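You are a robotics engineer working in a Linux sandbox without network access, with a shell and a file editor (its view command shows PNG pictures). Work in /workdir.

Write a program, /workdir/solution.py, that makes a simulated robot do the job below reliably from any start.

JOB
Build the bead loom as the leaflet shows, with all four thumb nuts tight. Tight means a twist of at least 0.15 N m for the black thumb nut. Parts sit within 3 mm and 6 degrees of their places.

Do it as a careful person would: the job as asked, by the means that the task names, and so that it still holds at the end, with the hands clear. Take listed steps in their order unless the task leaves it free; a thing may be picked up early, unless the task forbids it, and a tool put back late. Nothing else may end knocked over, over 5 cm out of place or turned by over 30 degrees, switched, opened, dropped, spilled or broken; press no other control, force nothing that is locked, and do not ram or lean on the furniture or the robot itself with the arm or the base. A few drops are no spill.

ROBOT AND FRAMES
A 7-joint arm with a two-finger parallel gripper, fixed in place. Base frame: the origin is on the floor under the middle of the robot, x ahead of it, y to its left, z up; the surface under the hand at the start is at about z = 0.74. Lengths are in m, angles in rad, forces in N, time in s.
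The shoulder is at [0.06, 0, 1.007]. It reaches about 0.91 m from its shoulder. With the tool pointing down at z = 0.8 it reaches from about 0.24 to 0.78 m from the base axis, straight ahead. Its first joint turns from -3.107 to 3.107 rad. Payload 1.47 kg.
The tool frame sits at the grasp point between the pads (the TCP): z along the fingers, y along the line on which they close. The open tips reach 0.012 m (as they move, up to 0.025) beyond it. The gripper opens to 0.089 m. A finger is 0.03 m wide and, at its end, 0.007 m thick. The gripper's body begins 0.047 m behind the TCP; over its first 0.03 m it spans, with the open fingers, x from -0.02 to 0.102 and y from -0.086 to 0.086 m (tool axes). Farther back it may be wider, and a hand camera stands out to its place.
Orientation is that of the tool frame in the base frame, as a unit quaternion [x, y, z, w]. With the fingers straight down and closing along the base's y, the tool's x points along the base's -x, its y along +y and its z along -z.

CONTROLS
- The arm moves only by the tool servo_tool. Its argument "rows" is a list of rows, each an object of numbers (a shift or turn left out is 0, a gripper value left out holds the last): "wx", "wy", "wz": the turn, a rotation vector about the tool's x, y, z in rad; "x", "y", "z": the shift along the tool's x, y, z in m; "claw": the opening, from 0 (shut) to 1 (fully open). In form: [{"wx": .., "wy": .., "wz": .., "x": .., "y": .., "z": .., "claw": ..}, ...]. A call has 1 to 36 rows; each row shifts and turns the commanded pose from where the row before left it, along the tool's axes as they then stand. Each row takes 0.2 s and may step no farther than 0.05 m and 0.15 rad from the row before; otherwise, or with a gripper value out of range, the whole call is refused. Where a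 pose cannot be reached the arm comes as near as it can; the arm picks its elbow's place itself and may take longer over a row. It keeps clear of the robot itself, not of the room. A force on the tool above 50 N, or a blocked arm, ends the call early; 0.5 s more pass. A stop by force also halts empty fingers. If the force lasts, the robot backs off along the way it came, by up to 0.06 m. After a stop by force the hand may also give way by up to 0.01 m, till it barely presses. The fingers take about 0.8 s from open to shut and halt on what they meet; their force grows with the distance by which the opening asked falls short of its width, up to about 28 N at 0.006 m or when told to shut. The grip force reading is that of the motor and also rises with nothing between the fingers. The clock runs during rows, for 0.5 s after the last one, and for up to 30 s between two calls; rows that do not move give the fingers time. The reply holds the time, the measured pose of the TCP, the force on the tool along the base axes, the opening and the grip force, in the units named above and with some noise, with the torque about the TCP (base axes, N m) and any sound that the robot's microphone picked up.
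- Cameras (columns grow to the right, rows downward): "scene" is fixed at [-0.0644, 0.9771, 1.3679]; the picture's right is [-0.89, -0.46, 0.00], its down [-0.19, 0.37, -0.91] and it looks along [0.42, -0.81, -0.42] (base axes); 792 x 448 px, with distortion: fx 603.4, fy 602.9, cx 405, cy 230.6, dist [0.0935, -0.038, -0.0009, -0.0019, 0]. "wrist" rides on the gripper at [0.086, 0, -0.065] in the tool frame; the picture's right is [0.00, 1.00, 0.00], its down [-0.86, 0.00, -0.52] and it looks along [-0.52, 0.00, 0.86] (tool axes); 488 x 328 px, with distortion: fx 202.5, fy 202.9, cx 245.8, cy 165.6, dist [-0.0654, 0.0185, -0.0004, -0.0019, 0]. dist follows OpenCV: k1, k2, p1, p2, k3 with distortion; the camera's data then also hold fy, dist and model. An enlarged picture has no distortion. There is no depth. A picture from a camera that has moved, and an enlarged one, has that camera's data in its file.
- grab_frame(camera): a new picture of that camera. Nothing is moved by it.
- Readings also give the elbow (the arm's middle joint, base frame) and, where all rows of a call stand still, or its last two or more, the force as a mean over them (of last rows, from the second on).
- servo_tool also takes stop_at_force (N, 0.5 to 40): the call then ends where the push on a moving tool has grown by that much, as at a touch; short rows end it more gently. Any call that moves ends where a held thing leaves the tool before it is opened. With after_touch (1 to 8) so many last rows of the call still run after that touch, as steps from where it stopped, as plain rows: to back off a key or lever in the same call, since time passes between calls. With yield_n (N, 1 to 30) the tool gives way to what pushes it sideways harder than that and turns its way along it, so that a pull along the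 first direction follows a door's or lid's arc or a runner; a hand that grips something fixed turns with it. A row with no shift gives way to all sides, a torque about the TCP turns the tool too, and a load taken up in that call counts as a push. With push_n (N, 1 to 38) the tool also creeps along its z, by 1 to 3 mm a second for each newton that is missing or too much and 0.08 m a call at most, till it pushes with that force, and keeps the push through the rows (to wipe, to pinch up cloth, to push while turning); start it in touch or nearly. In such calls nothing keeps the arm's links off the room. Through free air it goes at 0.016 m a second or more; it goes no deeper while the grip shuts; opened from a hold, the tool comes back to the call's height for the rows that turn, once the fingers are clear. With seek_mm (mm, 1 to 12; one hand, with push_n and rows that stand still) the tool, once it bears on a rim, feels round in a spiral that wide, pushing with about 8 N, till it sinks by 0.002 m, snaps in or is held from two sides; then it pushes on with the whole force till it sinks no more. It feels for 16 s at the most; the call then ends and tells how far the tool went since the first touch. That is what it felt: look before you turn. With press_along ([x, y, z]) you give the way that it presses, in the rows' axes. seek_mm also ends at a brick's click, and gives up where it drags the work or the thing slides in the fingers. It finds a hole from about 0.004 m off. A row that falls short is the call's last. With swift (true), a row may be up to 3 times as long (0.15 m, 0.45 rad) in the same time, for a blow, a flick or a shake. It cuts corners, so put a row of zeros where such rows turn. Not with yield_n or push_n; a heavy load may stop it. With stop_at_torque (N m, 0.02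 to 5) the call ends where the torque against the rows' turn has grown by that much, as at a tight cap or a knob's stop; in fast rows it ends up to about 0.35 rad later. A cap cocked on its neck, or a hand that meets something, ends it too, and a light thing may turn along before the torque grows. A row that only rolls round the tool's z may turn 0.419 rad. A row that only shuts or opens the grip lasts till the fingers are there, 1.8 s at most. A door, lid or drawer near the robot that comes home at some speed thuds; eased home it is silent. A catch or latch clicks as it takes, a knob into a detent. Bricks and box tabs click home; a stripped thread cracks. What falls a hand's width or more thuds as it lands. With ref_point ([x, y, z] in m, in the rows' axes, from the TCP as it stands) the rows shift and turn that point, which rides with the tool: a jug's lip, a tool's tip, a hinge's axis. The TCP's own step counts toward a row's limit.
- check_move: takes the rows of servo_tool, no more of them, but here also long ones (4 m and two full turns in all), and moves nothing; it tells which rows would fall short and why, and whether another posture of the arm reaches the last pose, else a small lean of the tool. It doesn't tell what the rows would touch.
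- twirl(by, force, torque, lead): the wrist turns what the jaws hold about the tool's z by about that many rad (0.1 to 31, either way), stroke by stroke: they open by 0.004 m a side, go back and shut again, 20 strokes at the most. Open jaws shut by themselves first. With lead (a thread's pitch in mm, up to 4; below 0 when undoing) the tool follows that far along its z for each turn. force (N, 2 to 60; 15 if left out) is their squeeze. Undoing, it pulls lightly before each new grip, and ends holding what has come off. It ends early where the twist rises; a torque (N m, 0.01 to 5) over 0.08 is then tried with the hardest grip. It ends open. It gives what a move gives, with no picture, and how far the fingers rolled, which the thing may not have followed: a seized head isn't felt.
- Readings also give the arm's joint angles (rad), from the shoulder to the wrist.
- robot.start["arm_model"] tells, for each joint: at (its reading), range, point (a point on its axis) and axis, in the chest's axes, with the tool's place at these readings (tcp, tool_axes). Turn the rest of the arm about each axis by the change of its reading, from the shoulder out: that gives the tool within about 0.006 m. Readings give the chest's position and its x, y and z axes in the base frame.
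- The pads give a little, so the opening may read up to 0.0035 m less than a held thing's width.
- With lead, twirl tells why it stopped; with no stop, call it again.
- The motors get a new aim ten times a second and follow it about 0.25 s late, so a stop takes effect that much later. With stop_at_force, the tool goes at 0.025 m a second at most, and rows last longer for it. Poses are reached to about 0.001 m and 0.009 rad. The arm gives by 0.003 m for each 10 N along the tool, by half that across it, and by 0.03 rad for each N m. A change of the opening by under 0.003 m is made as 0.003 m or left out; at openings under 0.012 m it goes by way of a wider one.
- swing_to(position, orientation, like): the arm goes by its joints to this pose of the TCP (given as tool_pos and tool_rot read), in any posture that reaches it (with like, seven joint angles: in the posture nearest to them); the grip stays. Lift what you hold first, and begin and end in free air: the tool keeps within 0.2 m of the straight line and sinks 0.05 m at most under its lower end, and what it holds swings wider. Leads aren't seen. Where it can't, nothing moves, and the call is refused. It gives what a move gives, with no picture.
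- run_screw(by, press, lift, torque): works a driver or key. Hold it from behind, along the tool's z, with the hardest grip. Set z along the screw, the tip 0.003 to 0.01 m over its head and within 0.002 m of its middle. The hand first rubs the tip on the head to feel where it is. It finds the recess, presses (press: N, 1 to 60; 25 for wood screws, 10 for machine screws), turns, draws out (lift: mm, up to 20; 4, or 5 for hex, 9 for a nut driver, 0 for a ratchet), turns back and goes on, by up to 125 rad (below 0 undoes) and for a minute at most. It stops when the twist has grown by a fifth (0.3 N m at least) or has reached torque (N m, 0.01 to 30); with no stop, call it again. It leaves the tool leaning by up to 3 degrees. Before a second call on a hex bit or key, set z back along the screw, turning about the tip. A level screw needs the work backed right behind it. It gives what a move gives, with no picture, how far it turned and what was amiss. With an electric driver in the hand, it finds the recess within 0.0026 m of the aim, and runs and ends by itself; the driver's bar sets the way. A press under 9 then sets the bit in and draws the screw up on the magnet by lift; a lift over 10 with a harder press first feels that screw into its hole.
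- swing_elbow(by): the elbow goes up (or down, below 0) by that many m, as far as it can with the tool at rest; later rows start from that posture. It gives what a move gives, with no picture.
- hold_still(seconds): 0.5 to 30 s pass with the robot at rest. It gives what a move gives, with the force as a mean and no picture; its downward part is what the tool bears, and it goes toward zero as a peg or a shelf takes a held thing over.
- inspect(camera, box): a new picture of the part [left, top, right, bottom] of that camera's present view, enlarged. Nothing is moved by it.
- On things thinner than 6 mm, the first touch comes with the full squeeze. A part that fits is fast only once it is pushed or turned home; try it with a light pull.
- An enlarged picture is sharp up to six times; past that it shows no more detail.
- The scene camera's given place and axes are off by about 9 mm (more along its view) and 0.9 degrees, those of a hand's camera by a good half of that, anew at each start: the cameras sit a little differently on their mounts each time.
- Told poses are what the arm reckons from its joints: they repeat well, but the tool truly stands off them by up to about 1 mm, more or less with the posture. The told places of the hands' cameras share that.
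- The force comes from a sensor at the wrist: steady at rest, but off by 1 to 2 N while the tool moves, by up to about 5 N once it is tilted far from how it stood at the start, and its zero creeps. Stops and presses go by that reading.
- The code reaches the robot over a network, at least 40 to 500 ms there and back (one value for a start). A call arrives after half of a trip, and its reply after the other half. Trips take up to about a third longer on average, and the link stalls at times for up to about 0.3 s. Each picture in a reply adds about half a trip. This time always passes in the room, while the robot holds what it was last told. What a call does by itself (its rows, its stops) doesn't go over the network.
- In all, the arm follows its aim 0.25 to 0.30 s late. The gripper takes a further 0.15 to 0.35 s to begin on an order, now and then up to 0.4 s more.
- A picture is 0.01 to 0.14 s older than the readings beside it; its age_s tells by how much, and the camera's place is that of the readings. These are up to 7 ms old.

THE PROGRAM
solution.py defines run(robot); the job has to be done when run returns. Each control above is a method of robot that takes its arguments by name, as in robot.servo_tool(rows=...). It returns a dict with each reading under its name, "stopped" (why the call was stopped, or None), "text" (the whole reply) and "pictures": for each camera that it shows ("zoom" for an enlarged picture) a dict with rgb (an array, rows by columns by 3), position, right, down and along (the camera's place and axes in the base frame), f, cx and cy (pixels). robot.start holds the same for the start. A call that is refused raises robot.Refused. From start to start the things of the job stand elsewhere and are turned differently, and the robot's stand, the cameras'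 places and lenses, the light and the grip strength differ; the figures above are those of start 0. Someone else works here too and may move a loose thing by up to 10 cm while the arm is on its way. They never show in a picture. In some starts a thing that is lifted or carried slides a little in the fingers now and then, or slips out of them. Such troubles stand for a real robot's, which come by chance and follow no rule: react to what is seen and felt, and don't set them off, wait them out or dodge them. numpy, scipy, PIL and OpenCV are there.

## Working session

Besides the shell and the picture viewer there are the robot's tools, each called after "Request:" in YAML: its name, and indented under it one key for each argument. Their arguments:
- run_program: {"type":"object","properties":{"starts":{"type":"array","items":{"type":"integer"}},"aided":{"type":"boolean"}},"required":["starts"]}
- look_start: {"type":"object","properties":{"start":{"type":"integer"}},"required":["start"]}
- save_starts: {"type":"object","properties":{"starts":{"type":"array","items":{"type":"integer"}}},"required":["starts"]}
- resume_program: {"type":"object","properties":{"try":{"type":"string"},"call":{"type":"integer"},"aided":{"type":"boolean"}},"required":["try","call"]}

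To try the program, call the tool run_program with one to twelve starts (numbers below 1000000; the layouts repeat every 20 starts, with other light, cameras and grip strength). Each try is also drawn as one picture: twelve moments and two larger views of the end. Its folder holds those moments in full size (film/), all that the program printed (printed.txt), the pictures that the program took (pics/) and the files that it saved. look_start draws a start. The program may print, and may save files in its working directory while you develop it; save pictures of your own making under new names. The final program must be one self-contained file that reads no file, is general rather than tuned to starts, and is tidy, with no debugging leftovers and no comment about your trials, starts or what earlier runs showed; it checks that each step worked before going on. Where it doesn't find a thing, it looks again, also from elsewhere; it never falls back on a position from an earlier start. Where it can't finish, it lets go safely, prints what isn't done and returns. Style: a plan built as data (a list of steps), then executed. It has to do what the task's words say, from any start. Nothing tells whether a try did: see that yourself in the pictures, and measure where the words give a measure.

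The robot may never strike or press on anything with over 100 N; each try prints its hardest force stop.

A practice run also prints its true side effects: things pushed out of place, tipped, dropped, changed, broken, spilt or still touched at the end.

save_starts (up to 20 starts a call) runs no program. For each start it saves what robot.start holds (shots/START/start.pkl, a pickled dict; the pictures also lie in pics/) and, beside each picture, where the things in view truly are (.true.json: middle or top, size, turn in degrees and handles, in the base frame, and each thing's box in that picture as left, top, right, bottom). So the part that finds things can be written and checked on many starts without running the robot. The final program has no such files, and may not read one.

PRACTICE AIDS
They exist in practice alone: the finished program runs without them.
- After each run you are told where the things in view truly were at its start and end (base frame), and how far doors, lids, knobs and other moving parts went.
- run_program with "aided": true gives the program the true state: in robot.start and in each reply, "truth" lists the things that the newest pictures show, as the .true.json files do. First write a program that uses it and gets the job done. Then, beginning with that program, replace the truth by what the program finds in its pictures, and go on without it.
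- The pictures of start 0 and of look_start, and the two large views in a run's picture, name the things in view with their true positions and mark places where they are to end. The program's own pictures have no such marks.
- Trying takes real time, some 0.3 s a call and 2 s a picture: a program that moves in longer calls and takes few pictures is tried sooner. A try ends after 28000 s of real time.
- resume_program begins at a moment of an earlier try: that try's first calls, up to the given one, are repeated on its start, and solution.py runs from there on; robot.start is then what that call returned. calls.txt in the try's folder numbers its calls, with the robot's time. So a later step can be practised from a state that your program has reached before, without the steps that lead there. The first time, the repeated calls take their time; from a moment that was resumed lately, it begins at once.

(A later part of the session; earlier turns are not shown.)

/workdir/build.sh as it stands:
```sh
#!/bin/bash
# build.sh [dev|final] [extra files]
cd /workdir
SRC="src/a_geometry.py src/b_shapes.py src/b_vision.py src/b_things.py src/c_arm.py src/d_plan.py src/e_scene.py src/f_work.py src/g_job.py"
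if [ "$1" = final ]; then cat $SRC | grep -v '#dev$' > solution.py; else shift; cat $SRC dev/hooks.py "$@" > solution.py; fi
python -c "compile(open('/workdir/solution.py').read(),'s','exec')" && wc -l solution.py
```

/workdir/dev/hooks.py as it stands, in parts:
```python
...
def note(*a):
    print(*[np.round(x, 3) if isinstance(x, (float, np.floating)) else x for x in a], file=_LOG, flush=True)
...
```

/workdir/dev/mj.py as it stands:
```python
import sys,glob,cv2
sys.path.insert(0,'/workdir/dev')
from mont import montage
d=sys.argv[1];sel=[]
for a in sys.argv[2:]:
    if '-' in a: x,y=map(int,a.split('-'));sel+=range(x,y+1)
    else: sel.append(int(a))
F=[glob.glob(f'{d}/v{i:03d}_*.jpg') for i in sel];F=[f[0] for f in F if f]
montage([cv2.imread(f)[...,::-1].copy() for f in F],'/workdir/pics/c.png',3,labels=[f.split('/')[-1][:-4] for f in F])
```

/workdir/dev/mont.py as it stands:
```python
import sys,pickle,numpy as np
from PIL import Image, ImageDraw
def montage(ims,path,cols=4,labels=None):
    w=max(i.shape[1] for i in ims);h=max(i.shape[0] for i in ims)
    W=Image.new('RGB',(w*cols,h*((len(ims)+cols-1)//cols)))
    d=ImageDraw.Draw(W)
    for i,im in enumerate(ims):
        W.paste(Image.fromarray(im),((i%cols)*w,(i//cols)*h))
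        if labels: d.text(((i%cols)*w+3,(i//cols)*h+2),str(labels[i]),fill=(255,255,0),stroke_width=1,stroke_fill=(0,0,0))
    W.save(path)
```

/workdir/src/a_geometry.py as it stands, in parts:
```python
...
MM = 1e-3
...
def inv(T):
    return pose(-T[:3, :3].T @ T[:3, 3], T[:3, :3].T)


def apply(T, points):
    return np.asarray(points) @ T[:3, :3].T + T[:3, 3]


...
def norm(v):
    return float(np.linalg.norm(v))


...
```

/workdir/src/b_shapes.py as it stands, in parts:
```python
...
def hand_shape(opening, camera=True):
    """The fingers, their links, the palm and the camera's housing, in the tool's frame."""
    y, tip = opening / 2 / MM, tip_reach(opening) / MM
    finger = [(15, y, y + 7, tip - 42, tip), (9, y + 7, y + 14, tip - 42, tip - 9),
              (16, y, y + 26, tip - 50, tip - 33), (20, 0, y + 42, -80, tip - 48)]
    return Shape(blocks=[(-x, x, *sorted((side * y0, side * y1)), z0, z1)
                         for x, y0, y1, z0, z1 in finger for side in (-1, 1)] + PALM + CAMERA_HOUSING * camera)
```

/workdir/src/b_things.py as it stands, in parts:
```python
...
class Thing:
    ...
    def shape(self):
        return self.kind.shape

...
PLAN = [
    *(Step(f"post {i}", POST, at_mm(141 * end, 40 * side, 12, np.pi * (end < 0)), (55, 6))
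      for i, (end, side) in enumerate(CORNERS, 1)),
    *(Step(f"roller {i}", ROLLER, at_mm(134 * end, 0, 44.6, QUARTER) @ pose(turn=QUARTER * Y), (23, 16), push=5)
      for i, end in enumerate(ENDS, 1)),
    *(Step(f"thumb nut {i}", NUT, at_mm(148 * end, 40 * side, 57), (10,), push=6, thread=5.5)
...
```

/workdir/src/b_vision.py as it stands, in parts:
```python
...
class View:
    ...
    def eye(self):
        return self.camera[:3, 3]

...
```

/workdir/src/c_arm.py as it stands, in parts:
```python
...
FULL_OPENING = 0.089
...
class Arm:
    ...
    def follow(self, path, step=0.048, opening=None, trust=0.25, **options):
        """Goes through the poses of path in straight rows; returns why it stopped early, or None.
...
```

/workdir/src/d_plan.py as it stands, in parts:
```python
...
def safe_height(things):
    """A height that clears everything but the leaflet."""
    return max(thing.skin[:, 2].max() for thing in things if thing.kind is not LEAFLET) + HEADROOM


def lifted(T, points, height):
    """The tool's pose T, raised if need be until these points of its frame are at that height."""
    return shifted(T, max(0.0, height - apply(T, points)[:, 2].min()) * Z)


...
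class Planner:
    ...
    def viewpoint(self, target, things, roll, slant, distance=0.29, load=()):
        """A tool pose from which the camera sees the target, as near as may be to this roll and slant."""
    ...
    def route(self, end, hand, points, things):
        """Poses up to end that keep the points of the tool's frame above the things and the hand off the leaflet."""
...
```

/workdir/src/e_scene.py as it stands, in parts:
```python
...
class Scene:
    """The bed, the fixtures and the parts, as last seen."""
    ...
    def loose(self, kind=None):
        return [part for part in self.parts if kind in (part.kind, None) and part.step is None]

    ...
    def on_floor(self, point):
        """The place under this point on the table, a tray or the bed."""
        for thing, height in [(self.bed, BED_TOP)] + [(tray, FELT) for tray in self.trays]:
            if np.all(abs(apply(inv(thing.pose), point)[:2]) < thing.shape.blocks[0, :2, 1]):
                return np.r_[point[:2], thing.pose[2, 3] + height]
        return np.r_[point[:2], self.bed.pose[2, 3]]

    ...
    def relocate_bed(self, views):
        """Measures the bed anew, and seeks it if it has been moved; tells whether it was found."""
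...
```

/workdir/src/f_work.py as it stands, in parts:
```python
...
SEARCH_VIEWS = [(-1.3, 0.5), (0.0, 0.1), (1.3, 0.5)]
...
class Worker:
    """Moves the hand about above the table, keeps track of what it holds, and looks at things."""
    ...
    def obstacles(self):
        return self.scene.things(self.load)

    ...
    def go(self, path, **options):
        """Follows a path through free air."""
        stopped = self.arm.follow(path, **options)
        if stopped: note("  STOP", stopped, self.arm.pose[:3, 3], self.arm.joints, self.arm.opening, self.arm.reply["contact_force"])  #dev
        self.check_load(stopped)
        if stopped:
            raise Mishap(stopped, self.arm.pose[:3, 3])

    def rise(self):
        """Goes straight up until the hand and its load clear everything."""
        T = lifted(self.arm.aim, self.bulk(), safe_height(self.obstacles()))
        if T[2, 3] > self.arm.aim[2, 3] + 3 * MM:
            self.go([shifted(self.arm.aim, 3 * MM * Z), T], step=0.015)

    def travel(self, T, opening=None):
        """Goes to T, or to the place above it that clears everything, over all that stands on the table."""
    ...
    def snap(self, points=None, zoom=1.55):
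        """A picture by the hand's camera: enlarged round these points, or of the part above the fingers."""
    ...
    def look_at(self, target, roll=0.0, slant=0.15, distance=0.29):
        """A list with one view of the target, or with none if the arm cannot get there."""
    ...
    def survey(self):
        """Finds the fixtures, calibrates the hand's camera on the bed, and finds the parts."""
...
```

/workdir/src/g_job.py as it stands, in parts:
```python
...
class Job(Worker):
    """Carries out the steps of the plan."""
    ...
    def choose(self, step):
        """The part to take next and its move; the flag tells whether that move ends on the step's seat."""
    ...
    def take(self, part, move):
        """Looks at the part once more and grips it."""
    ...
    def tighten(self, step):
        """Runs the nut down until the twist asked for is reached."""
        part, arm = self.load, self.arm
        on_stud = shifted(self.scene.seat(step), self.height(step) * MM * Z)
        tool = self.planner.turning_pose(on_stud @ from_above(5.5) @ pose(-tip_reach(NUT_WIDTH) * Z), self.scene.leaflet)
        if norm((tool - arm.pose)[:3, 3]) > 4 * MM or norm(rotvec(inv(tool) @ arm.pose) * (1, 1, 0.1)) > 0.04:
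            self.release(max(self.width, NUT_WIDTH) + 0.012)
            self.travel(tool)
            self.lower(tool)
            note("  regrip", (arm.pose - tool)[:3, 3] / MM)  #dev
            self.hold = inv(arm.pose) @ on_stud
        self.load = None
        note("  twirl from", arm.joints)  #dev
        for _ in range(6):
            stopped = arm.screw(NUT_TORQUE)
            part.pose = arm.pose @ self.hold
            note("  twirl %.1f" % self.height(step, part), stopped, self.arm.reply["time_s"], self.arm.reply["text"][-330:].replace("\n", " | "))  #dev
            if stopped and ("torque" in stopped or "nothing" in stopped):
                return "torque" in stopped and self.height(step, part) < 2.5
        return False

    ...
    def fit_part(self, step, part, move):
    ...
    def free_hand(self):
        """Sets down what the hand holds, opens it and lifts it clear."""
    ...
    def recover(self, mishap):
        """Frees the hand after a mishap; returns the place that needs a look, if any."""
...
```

View /workdir/pics/c.png

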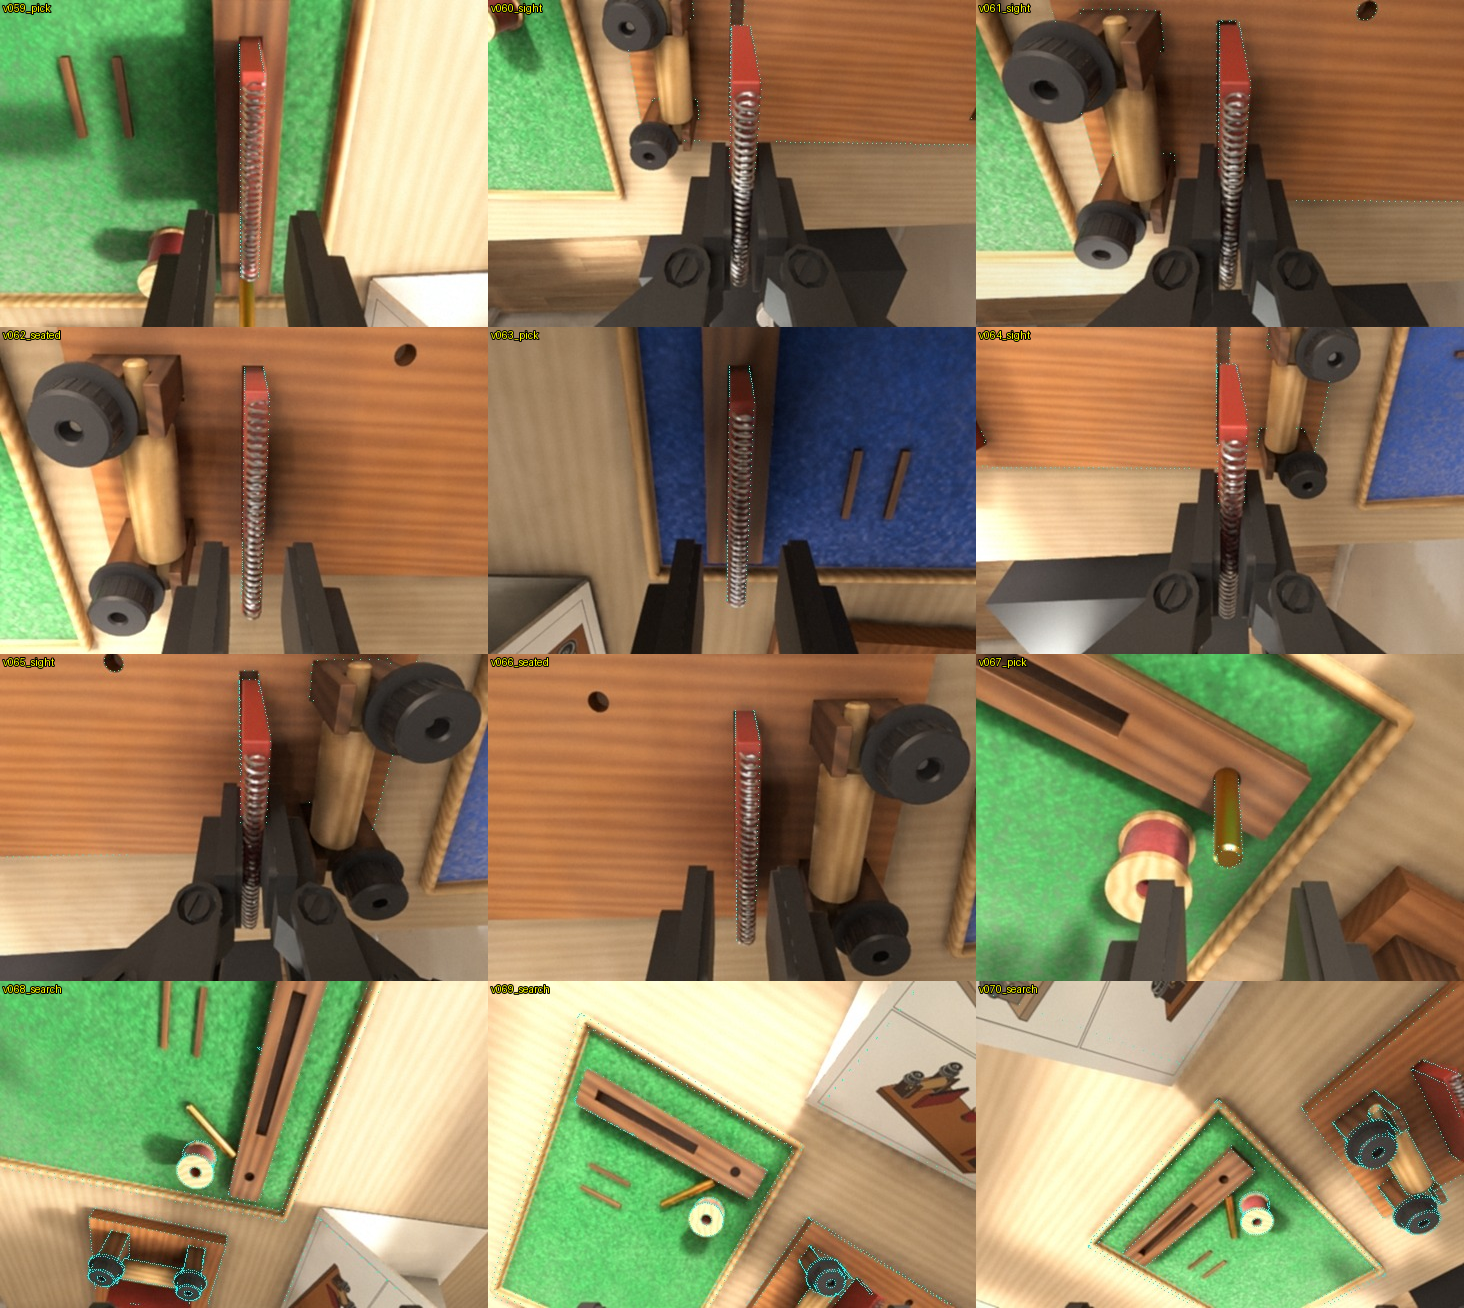

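```bash
cd /workdir; for s in 52 53 56 57 58 59; do echo "## $s"; grep -E "^==|^review|seated|twirl [0-9-]" runs/014_start$s/log.txt | cut -c1-62 | awk '/^==/||/^review/{n=$0;next}{print n" | "$0}' | grep -vE "twirl.*None" | awk '{printf "%s\n",$0}' | sed 's/stopped in.*//; s/the twist at the wrist rose to the torque/TORQUE/' | grep -E "seated 0\.[0-6]|review|MISHAP" ; done 2>&1 | cut -c1-110 | head -120
```

```text
## 52
review pin 1 |   seated 0.72 free 0.79 [0.96 0.5  2.67]
review comb 1 |   seated 0.97 free 0.98 [ 0.18 -0.58  1.08]
review white reel |   seated 0.80 free 0.75 [1.22 1.03 5.56]
review post 3 |   seated 0.63 free 0.68 [ 1.1  -0.01  2.53]
review pin 2 |   seated 0.64 free 0.71 [ 2.   -0.22  2.05]
review post 2 |   seated 0.85 free 0.87 [1.28 1.6  3.89]
review roller 2 |   seated 0.83 free 0.85 [0.57 0.38 0.42]
review red reel |   seated 0.79 free 0.69 [ 2.99  1.57 12.4 ]
review comb 2 |   seated 0.75 free 0.88 [0.23 7.21 0.67]
review thumb nut 1 |   seated 0.75 free 0.75 [ 0.72 -0.37  1.21]
review roller 1 |   seated 0.68 free 0.69 [0.8  0.53 0.28]
review post 4 |   seated 0.77 free 0.79 [0.52 0.86 0.55]
review thumb nut 4 |   seated 0.74 free 0.74 [0.77 0.47 0.24]
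review thumb nut 2 |   seated 0.74 free 0.75 [0.7  0.48 0.63]
review thumb nut 3 |   seated 0.74 free 0.73 [ 0.83 -0.25  0.25]
review post 1 |   seated 0.76 free 0.78 [ 0.8  -0.05  2.54]
## 53
== pin 1 1153.6 |   seated 0.35 free 0.40 [ 1.87 -1.35  0.73]
== pin 1 1153.6 |   MISHAP the pin is not seated [0.55 0.44 0.77] 1185.6
## 56
== thumb nut 2 472.5 |   MISHAP the thumb nut is not seated [ 0.57 -0.03  0.81] 658.7
== comb 1 1065.6 |   seated 0.69 free 0.81 [2.1  7.01 1.68]
== comb 1 1065.6 |   MISHAP the comb is not seated [ 0.52 -0.08  0.78] 1108.1
== comb 2 1280.8 |   MISHAP the comb is not seated [ 0.49 -0.27  0.78] 1570.1
## 57
== roller 2 241.0 |   seated 0.61 free 0.68 [2.03 1.33 0.72]
== thumb nut 1 281.9 |   MISHAP the thumb nut is not seated [ 0.59 -0.11  0.8 ] 341.3
review comb 2 |   seated 0.67 free 0.86 [0.54 4.72 1.25]
review pin 2 |   seated 0.59 free 0.66 [ 1.56 -0.29  1.05]
review red reel |   seated 0.73 free 0.73 [0.79 0.81 4.44]
review roller 2 |   seated 0.76 free 0.80 [1.85 0.68 2.11]
review roller 1 |   seated 0.76 free 0.78 [ 1.28 -0.01  0.93]
review thumb nut 3 |   seated 0.71 free 0.71 [ 0.54 -0.96  0.45]
review comb 1 |   seated 0.80 free 0.83 [ 0.63 -1.1   0.49]
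review thumb nut 2 |   seated 0.70 free 0.70 [ 0.31 -0.19  0.58]
review thumb nut 4 |   seated 0.68 free 0.68 [ 0.31 -0.66  0.91]
review post 4 |   seated 0.63 free 0.66 [ 0.59 -0.89  1.31]
review post 3 |   seated 0.74 free 0.61 [1.35 0.45 3.64]
review post 1 |   seated 0.61 free 0.65 [ 0.68 -1.46  4.81]
review post 2 |   seated 0.71 free 0.72 [0.8  0.1  1.42]
review pin 1 |   seated 0.55 free 0.67 [ 1.98 -0.68  1.85]
review thumb nut 1 |   seated 0.72 free 0.72 [ 0.12 -0.11  0.47]
review white reel |   seated 0.69 free 0.77 [2.04 1.18 5.53]
## 58
== post 2 102.0 |   MISHAP the post is not seated [0.37 0.55 0.77] 129.8
== thumb nut 4 899.5 |   MISHAP the thumb nut is not seated [0.59 0.35 0.81] 1095.0
== comb 2 1425.5 |   MISHAP the comb is not seated [0.52 0.35 0.78] 1585.9
== red reel 1716.4 |   seated 0.69 free 0.67 [0.79 0.34 0.4 ]
== white reel 1744.8 |   seated 0.14 free 0.17 [0.87 3.21 2.49]
== white reel 1744.8 |   MISHAP the reel is not seated [0.51 0.41 0.77] 1774.3
## 59
review pin 1 |   seated 0.61 free 0.63 [0.52 0.8  1.07]
review comb 2 |   seated 0.60 free 0.73 [0.23 0.83 1.97]
review white reel |   seated 0.70 free 0.80 [0.81 0.31 3.33]
review roller 2 |   seated 0.73 free 0.71 [ 1.02 -0.14  1.34]
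review post 1 |   seated 0.86 free 0.87 [ 0.42 -0.17  1.52]
review comb 1 |   seated 0.71 free 0.79 [0.29 8.19 0.61]
review red reel |   seated 0.69 free 0.73 [ 2.9   1.54 10.13]
review roller 1 |   seated 0.77 free 0.82 [0.52 0.2  1.02]
review post 4 |   seated 0.76 free 0.77 [1.41 0.2  2.16]
review thumb nut 1 |   seated 0.69 free 0.69 [ 0.12 -0.24  0.86]
review post 3 |   seated 0.73 free 0.76 [ 0.09 -0.87  2.37]
review thumb nut 4 |   seated 0.74 free 0.76 [ 0.27 -0.61  0.97]
review thumb nut 3 |   seated 0.71 free 0.73 [0.05 0.07 0.45]
review thumb nut 2 |   seated 0.71 free 0.71 [0.26 0.01 0.33]
review pin 2 |   seated 0.57 free 0.60 [ 0.75 -1.1   1.33]
review post 2 |   seated 0.80 free 0.80 [ 0.44 -0.02  0.57]
```

```bash
cd /workdir; for s in 52 53 55 56 57 58 59; do echo "## $s"; grep -E "twirl|regrip" runs/014_start$s/log.txt | sed -E 's/(twirl [-0-9.]+) (.{0,45}).*fingers rolled: ([0-9.]+).*strokes: ([0-9]+).*/\1 \2 R\3 S\4/' | cut -c1-90 | tr '\n' ';' | sed 's/the twist at the wrist rose to the torque ask/TORQUE/g; s/twirl from/\n  from/g' | cut -c1-330; echo; done
```

```text
## 52
  
  from [ 1.05  0.27 -0.14  2.12  0.04  0.76  0.08];  twirl 2.8 None 352.9 ] | mean force: [0.17, -0.48, 0.22 R18.85 S7;  twirl 0.1 None 413.1 ] | mean force: [0.13, -0.4, -0.01 R15.359 S6;  twirl -0.7 TORQUE R3.857 S4;  
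  from [ 1.    0.5  -0.12  1.77  0.07  0.88  0.04];  twirl 3.1 None 538.0 mean force: [0.38, -0.87, -0.53] | R18.85 S7;  twirl 1.5 None 599.2 .6] | mean force: [0.69, -0.74, -0 R9.826 S7;  twirl -0.1 TORQUE R9.128 S6;  
  from [ 0.2   0.43  0.17  1.89 -0.1   0.82  0.12];  twirl 3.3 None 744.6  | mean force: [0.3, -0.58, -0.52] R19.024 S7;  twirl 1.8 None 806.2 mean force: [0.22, -0.24, -0.54] | R15.708 S6;  twirl 1.3 TORQUE R2.566 S3;  regrip [-0.15 -0.25  0.07];  
  from [ 0.48  0.64 -0.1   1.53  0.07  0.98  0.07];  twirl 3.7 None 929.8 ean force: [0.32, -0.43, -0.37] |  R18.675 S7;  twirl 1.7 None 990.2 ean force: [0.36, -0.59, -0.22] |  R15.708 S6;  twirl 1.9 TORQUE R3.194 S4;

## 53
  
  from [ 1.01  0.44 -0.13  1.87  0.08  0.83 -0.11];  twirl 2.1 None 402.2 .2] | mean force: [0.12, 0.01, 0.2 R19.024 S7;  twirl -0.2 None 463.3 .3] | mean force: [0.21, -0.03, 0. R15.708 S6;  twirl -0.7 TORQUE R3.194 S4;  
  from [ 0.92  0.69 -0.02  1.45  0.01  1.   -0.06];  twirl 3.1 None 616.3 .1] | mean force: [0.14, -0.33, 0. R18.85 S7;  twirl 0.9 None 677.1  -0.1] | mean force: [0.21, -0.2,  R15.533 S6;  twirl 0.9 TORQUE R3.194 S4;  
  from [ 0.34  0.73  0.11  1.38 -0.08  1.03  0.03];  twirl 2.1 None 798.4 0.1] | mean force: [0.36, -0.31, 0 R18.675 S7;  twirl -1.3 None 859.8 mean force: [0.74, -0.36, 0.19] |  R15.708 S6;  twirl -1.5 TORQUE R3.176 S4;  
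  from [ 0.43  1.12  0.1   0.69 -0.09  1.33  0.07];  twirl 2.6 None 984.8 , 0.3] | mean force: [0.29, -0.07, R18.5 S7;  twirl 0.1 None 1047.1 .5] | mean force: [0.6, -0.47, 0. R15.708 S6;  twirl -0.8 TORQUE R3.7 S4;

## 55
  
  from [-0.1  -0.03  0.43  2.5   0.01  0.66 -0.11];  twirl 2.6 None 343.2 .2] | mean force: [-0.21, 0.07, -0 R18.5 S7;  twirl 0.1 None 403.4  | mean force: [-0.29, 0.17, -0.16 R15.708 S6;  twirl -0.8 TORQUE R3.84 S4;  
  from [ 0.17  0.19  0.09  2.22 -0.02  0.74  0.1 ];  twirl 3.5 None 583.0 ean force: [-0.26, -0.34, -0.65] | R18.326 S7;  twirl 1.5 None 644.0 ean force: [-0.45, -0.12, -0.48] | R15.708 S6;  twirl 0.7 TORQUE R3.84 S4;  regrip [-0.43  0.06 -0.84];  
  from [-0.34 -0.05 -0.1   2.52 -0.02  0.67 -0.08];  twirl 4.6 None 777.1 7] | mean force: [-0.48, -0.51, -0 R18.5 S7;  twirl 2.3 None 837.1 ean force: [-0.67, -0.39, -0.54] | R15.708 S6;  twirl 1.6 TORQUE R4.503 S4;  
  from [-0.52  0.18  0.14  2.25 -0.04  0.72 -0.02];  twirl 3.1 None 960.5 9] | mean force: [-0.64, -0.45, -0 R18.5 S7;  twirl 1.2 None 1021.9 ] | mean force: [-0.98, -0.65, -0 R16.406 S6;  twirl 1.0 TORQUE R2.321 S3;

## 56
  
  from [ 0.15  0.1  -0.21  2.35  0.04  0.7   0.09];  twirl 2.2 None 374.5 0] | mean force: [0.03, 0.01, -0.1 R18.326 S7;  twirl -0.5 None 436.0 .1] | mean force: [0.17, 0.0, -0.1 R15.708 S6;  twirl -1.4 TORQUE R3.857 S4;  
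  from [ 0.23  0.33 -0.31  2.05  0.15  0.78 -0.02];  twirl 4.2 None 560.4 2] | mean force: [0.16, 0.07, -0.1 R19.024 S7;  twirl 3.1 None 622.9  | mean force: [-0.55, -0.31, 0.41 R15.708 S6;  twirl 3.0 TORQUE R3.194 S4;  
  from [-0.19  0.33  0.13  2.05 -0.07  0.77  0.13];  twirl 0.6 TORQUE R0.017 S2;  
  from [-0.76  0.27  0.08  2.11 -0.03  0.75  0.01];  twirl 3.0 None 785.3  0.3] | mean force: [0.0, -0.3, 0. R18.5 S7;  twirl 0.8 None 846.6  0.8] | mean force: [0.12, -0.55,  R16.232 S6;  twirl 0.4 TORQUE R2.339 S3;  
  from [-0.43  0.48 -0.21  1.8   0.13  0.87 -0.02];  twirl 5.0 None 966.4 ] | mean force: [-0.13, -0.16, 0.3 R18.85 S7;  twirl 2.5 None 1029.2 5] | mean force: [-0.02, -0.3, 0. R15.708 S6;  twirl 2.2 TORQUE R3.194 S4;

## 57
  regrip [ 0.01  0.44 12.32];  
  from [-0.21  0.4  -0.    1.89  0.    0.86 -0.2 ];  twirl 3.6 the jaws are shut, and hold nothing 338.6 t:  R0.0 S0;  
  from [-0.26  0.39  0.07  1.94 -0.03  0.82  0.08];  twirl 3.2 None 431.0 , 0.5] | mean force: [0.53, 0.28,  R19.024 S7;  twirl 1.2 None 500.3 2, 0.5] | mean force: [0.5, 0.1, 0 R18.85 S7;  twirl 1.3 TORQUE R0.035 S2;  
  from [-0.56  0.47  0.25  1.83 -0.15  0.87 -0.24];  twirl 3.0 None 611.3  0.7] | mean force: [0.39, 0.33, 0 R19.373 S7;  twirl 0.5 None 671.9 , 0.9] | mean force: [0.49, 0.19,  R15.708 S6;  twirl 0.1 TORQUE R2.583 S3;  
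  from [-0.04 -0.56 -0.47  2.93 -0.36  0.77 -0.17];  twirl 2.5 None 795.9 .2] | mean force: [0.47, 0.2, 1.14 R19.722 S7;  twirl 0.9 None 856.1 1.0] | mean force: [0.28, 0.47, 0. R15.533 S6;  twirl 0.6 TORQUE R3.194 S4;  
  from [-0.81 -0.37  0.14  2.83  0.08  0.67  0.06];  twirl 2.2 None 979.7 1.1] | mean force: [0.38, 0.13, 1. R19.024 S7;  twirl 0.5 None 1040.5 .1] | mean force: [0.51, 0.14, 1. R15.708 S6;  twirl 0.6 TORQUE R3.211 S4;

## 58
  
  from [ 1.14  0.44 -0.06  1.86  0.04  0.84 -0.06];  twirl 3.0 None 442.4  | mean force: [-0.02, -0.25, -0.1 R18.85 S7;  twirl 1.1 None 504.8 ] | mean force: [-0.09, -0.25, -0. R15.708 S6;  twirl 1.6 TORQUE R2.827 S4;  
  from [ 1.13  0.69 -0.1   1.45  0.07  1.   -0.1 ];  twirl 2.9 None 628.6  -0.1] | mean force: [-0.17, -0.26 R18.85 S7;  twirl 0.7 None 690.8  | mean force: [-0.31, -0.19, -0.0 R15.533 S6;  twirl 0.2 TORQUE R3.351 S4;  
  from [ 0.41  0.48  0.16  1.81 -0.1   0.86  0.02];  twirl 3.0 None 809.9  | mean force: [-0.24, -0.11, -0.1 R19.024 S7;  twirl 0.7 None 871.6  | mean force: [-0.06, -0.36, 0.07 R15.708 S6;  twirl 0.4 TORQUE R2.548 S3;  
  from [0.58 0.7  0.   1.43 0.   1.   0.01];  twirl 5.2 None 988.2 .0] | mean force: [0.02, -0.25, 0. R18.675 S7;  twirl 4.1 None 1048.8  0.0] | mean force: [0.13, -0.25, R15.708 S6;  twirl 3.7 TORQUE R6.318 S5;  regrip [-0.28 -0.2  -0.13];  
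  from [ 0.44  0.72  0.2   1.42 -0.15  1.01  0.39];  twirl 0.4 TORQUE R0.017 S2;

## 59
  regrip [ 0.12  0.04 -0.7 ];  
  from [ 0.37  0.59  0.05  1.61 -0.04  0.94  0.33];  twirl 3.0 None 611.5 .3] | mean force: [-0.33, -0.15, - R18.675 S7;  twirl 0.9 None 672.0 .2] | mean force: [-0.26, -0.06, - R15.533 S6;  twirl -0.1 TORQUE R3.857 S4;  
  from [ 0.26  0.47  0.03  1.81 -0.02  0.85  0.42];  twirl 3.9 None 812.9 .4] | mean force: [-0.53, 0.11, -0 R18.5 S7;  twirl 2.2 None 873.4 .4] | mean force: [-0.43, -0.17, - R15.708 S6;  twirl 2.3 TORQUE R3.84 S5;  
  from [ 0.99 -0.07 -0.17  2.55 -0.02  0.66 -0.09];  twirl 2.1 None 1009.3 .2] | mean force: [-0.25, -0.29,  R18.5 S7;  twirl 0.1 None 1071.2 -0.2] | mean force: [-0.79, -0.71 R15.708 S6;  twirl -0.7 TORQUE R3.857 S4;  regrip [-0.16 -0.22  0.19];  
  from [ 0.67 -0.28  0.01  2.76 -0.    0.66  0.3 ];  twirl 2.5 None 1210.1 .3] | mean force: [-0.44, -0.37,  R18.5 S7;  twirl -0.2 None 1272.3 .1] | mean force: [-0.47, -0.22,  R15.708 S6;  twirl -0.3 TORQUE R3.595 S4;
```

```bash
cd /workdir; ls runs/014_start52/pics | wc -l; ls runs/014_start52 | grep jpg | tail -75 | head -48| tr '\n' ' '; python - <<'E'
import cv2,glob,numpy as np
F=['runs/014_start55/v059_pick.jpg','runs/014_start55/v061_sight.jpg','runs/014_start55/v062_seated.jpg','runs/014_start55/v065_sight.jpg']
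ims=[cv2.resize(cv2.imread(f)[0:170,190:310],None,fx=3,fy=3,interpolation=cv2.INTER_CUBIC) for f in F]
cv2.imwrite('pics/c.png',np.hstack(ims))
E
```

```text
248
v087_seated.jpg v088_seated.jpg v089_seated.jpg v090_seated.jpg v091_seated.jpg v092_seated.jpg v093_seated.jpg v094_seated.jpg v095_seated.jpg v096_seated.jpg v097_seated.jpg v098_seated.jpg v099_seated.jpg v100_seated.jpg v101_seated.jpg v102_seated.jpg v103_seated.jpg v104_seated.jpg v105_seated.jpg v106_seated.jpg v107_seated.jpg v108_seated.jpg v109_seated.jpg v110_seated.jpg v111_seated.jpg v112_seated.jpg v113_seated.jpg v114_seated.jpg v115_seated.jpg v116_seated.jpg v117_seated.jpg v118_seated.jpg v119_tour.jpg v120_tour.jpg v121_tour.jpg v122_tour.jpg v123_tour.jpg v124_tour.jpg v125_tour.jpg v126_tour.jpg v127_tour.jpg v128_tour.jpg v129_pick.jpg v130_search.jpg v131_search.jpg v132_search.jpg v133_pick.jpg v134_search.jpg 
```

View /workdir/pics/c.png

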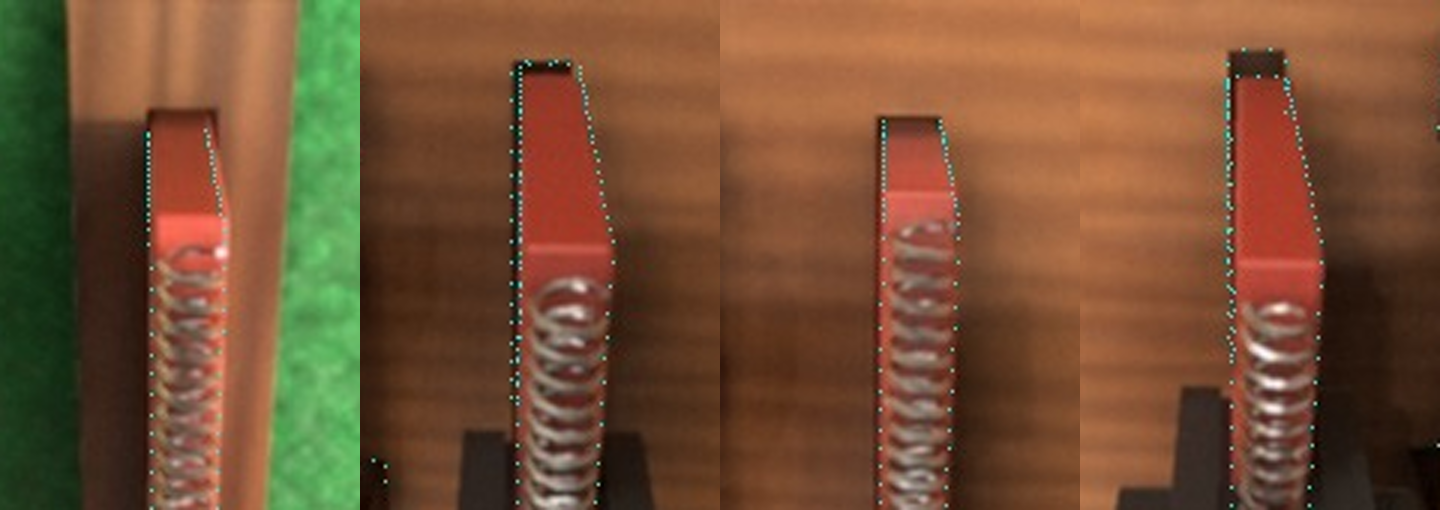

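```bash
cd /workdir; python dev/mj.py runs/014_start58 $(ls runs/014_start58 | grep jpg | grep -E "pick|sight" | sed 's/v0*\([0-9]*\)_.*/\1/' | awk '$1>=68 && $1<=92' | head -12| tr '\n' ' ')
```

```text
(no output)
```

View /workdir/pics/c.png

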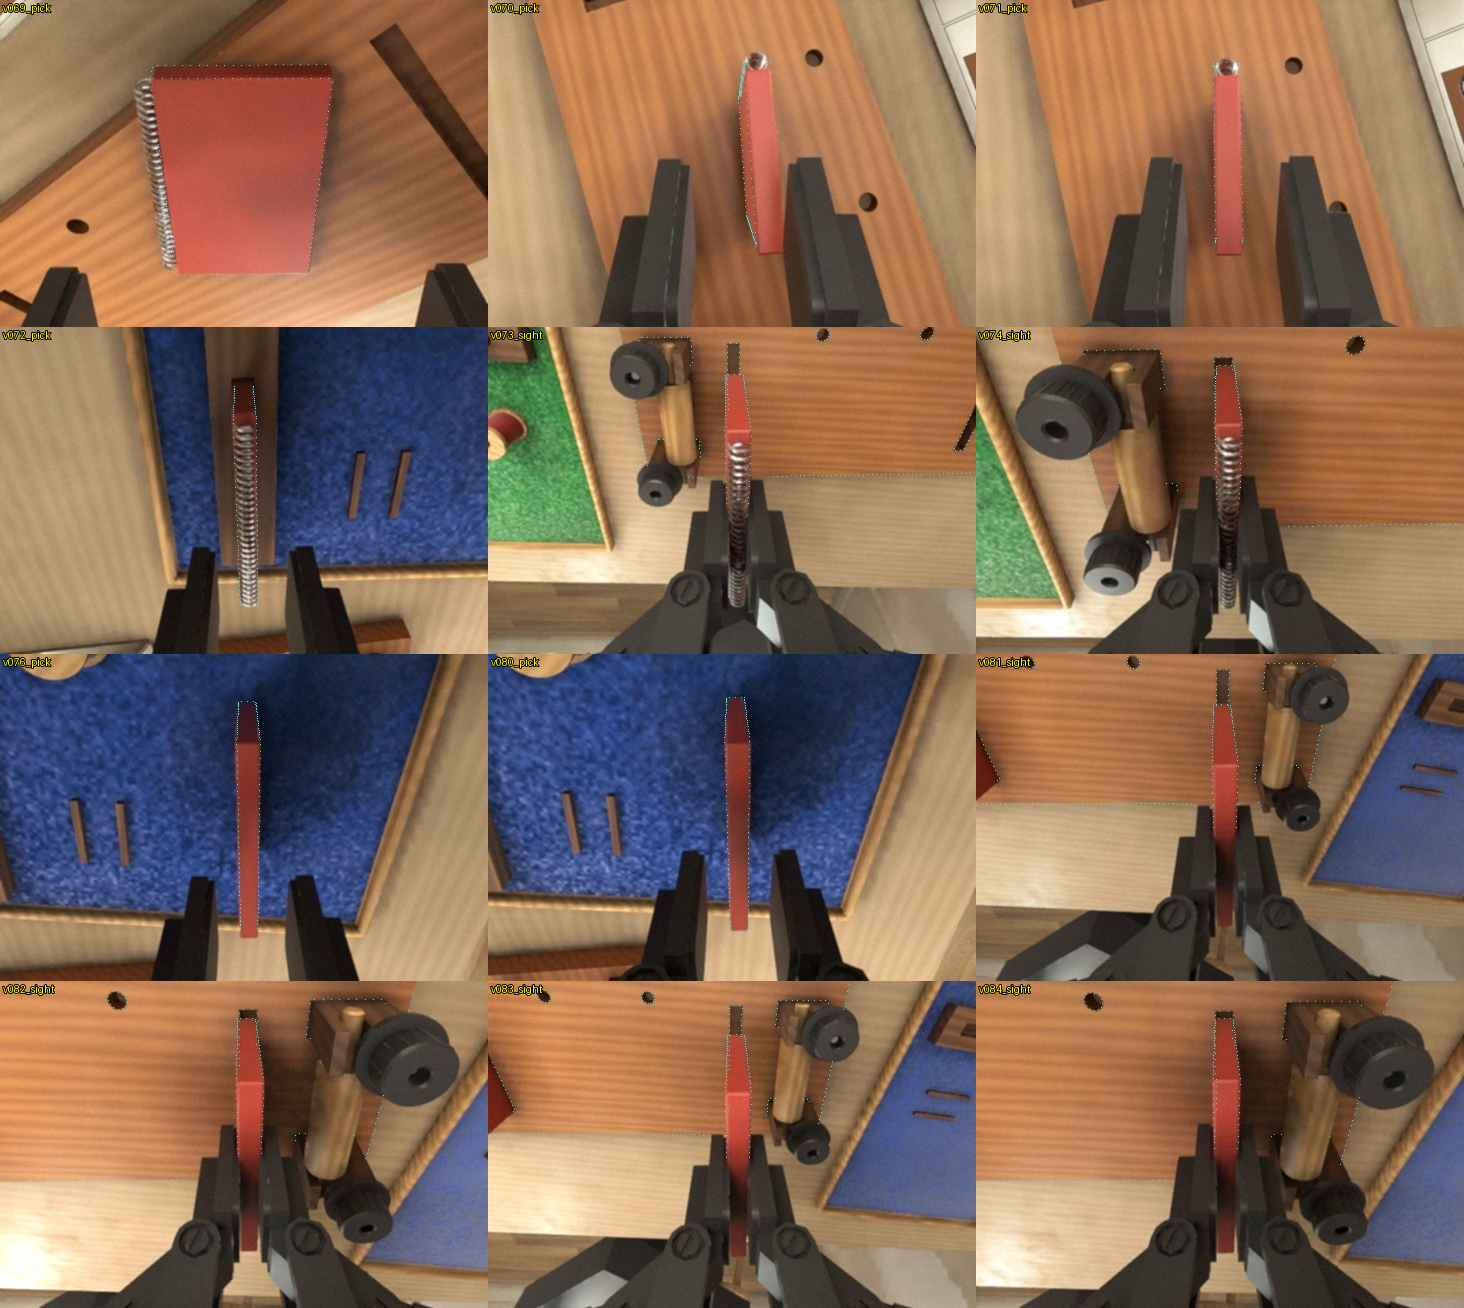

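```bash
cd /workdir; cat > dev/x_drops.py <<'E'
import pickle
def _vd(v): return dict(rgb=v.rgb, camera=v.camera, told=v.told, f=v.focal, middle=v.middle, screens=[(s.pose, s.opening) for s in v.screens])
_snap = Worker.snap
def _snap2(self, *a, **k):
    v = _snap(self, *a, **k)
    for s in v.screens: s.opening = round(self.arm.opening, 3)
    v.truth = self._last.get("truth")
    return v
Worker.snap = _snap2
def _state(s): return dict(mount=s.mount, bed=s.bed.pose, leaflet=s.leaflet.pose, trays=[t.pose for t in s.trays],
                           parts=[(p.kind.name, p.pose, p.step.name if p.step else None) for p in s.parts])
_NAMES = {"post": "post", "roller": "roller", "thumb nut": "nut", "comb": "comb", "pin": "pin", "reel": "thread reel"}
def _build(self):
    insp = self.robot.inspect
    job = self
    class R:
        def __getattr__(s, k): return getattr(job._robot, k)
        def inspect(s, **k):
            job._last = insp(**k); return job._last
    self._robot, self.robot = self.robot, R()
    rng = np.random.default_rng(int(self._robot.start["pictures"]["scene"]["rgb"].sum()) % 100000)
    self.survey()
    scene, arm = self.scene, self.arm
    nfit = [0, 0, 4, 6, 6, 10][rng.integers(6)]
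    Job.tighten = lambda self, step: True
    for k, step in enumerate(PLAN):
        try:
            if not scene.loose(step.kind): continue
            step.red = False
            part, move, final = self.choose(step)
            if k < nfit:
                try: self.fit_part(step, part, move)
                except Mishap as m:
                    note("mishap", m); self.free_hand()
                continue
            self.take(part, move); self.rise()
            things, bulk = self.obstacles(), self.bulk()
            end = lifted(move.place.pose @ inv(self.hold), bulk, safe_height(things))
            path = self.planner.route(end, hand_shape(round(arm.opening, 3)), bulk, things)
            cut = int(np.clip(rng.uniform(-0.25, 1.1), 0, 1) * len(path))
            if cut: self.go(path[:cut], step=0.024)
            self.load = None; scene.parts.remove(part)
            arm.follow(path[cut:cut + 2] + [(path[cut:cut + 2] or [arm.aim])[-1]] * 3, step=0.024, opening=self.width + 5 * MM)
            near = scene.on_floor(apply(arm.pose @ self.hold, part.shape.middle))
            views = [view for angles in SEARCH_VIEWS for view in self.look_at(near, *angles)]
            scene.relocate_bed(views)
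            truth = {(t["name"], tuple(t["centre"])): t for v in views for t in v.truth or []}
            known = [p.middle for p in scene.parts if p.kind is part.kind] + getattr(self, "_dropped", {}).get(part.kind, [])
            mine = [t for t in truth.values() if _NAMES[part.kind.name] in t["name"] and all(norm(np.array(t["centre"]) - m) > 0.008 for m in known)]
            close, t = [], None
            if mine:
                t = min(mine, key=lambda t: norm(np.array(t["centre"]) - near))
                c = np.array(t["centre"])
                self.__dict__.setdefault("_dropped", {}).setdefault(part.kind, []).append(c)
                for roll, slant in ((1.4, 0.6), (0.0, 0.4), (-1.4, 0.6)) if c[2] > 0.7 else ():
                    T = self.planner.viewpoint(c, self.obstacles(), roll, slant, 0.22, [self.bulk()])
                    if T is not None:
                        self.travel(T, FULL_OPENING)
                        close.append(self.snap(c + 1.2 * part.shape.radius * np.vstack([np.eye(3), -np.eye(3)]), 2.6))
            note("DROP", step.name, cut, len(path), near, t)
            pickle.dump(dict(kind=part.kind.name, near=near, truth=t, all=list(truth.values()), state=_state(scene),
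                             views=[_vd(v) for v in views], close=[_vd(v) for v in close]), open(f"drop{k:02d}.pkl", "wb"))
        except Mishap as m:
            note("mishap", m)
            with contextlib.suppress(Mishap): self.recover(m)
Job.build = _build
Scene.strays = lambda self: []
E
./build.sh dev dev/x_drops.py; df -h /workdir | tail -1; du -sh runs
```

```text
1662 solution.py
/dev/vda        252G  2.6G   79G   4% /
1.1G	runs
```

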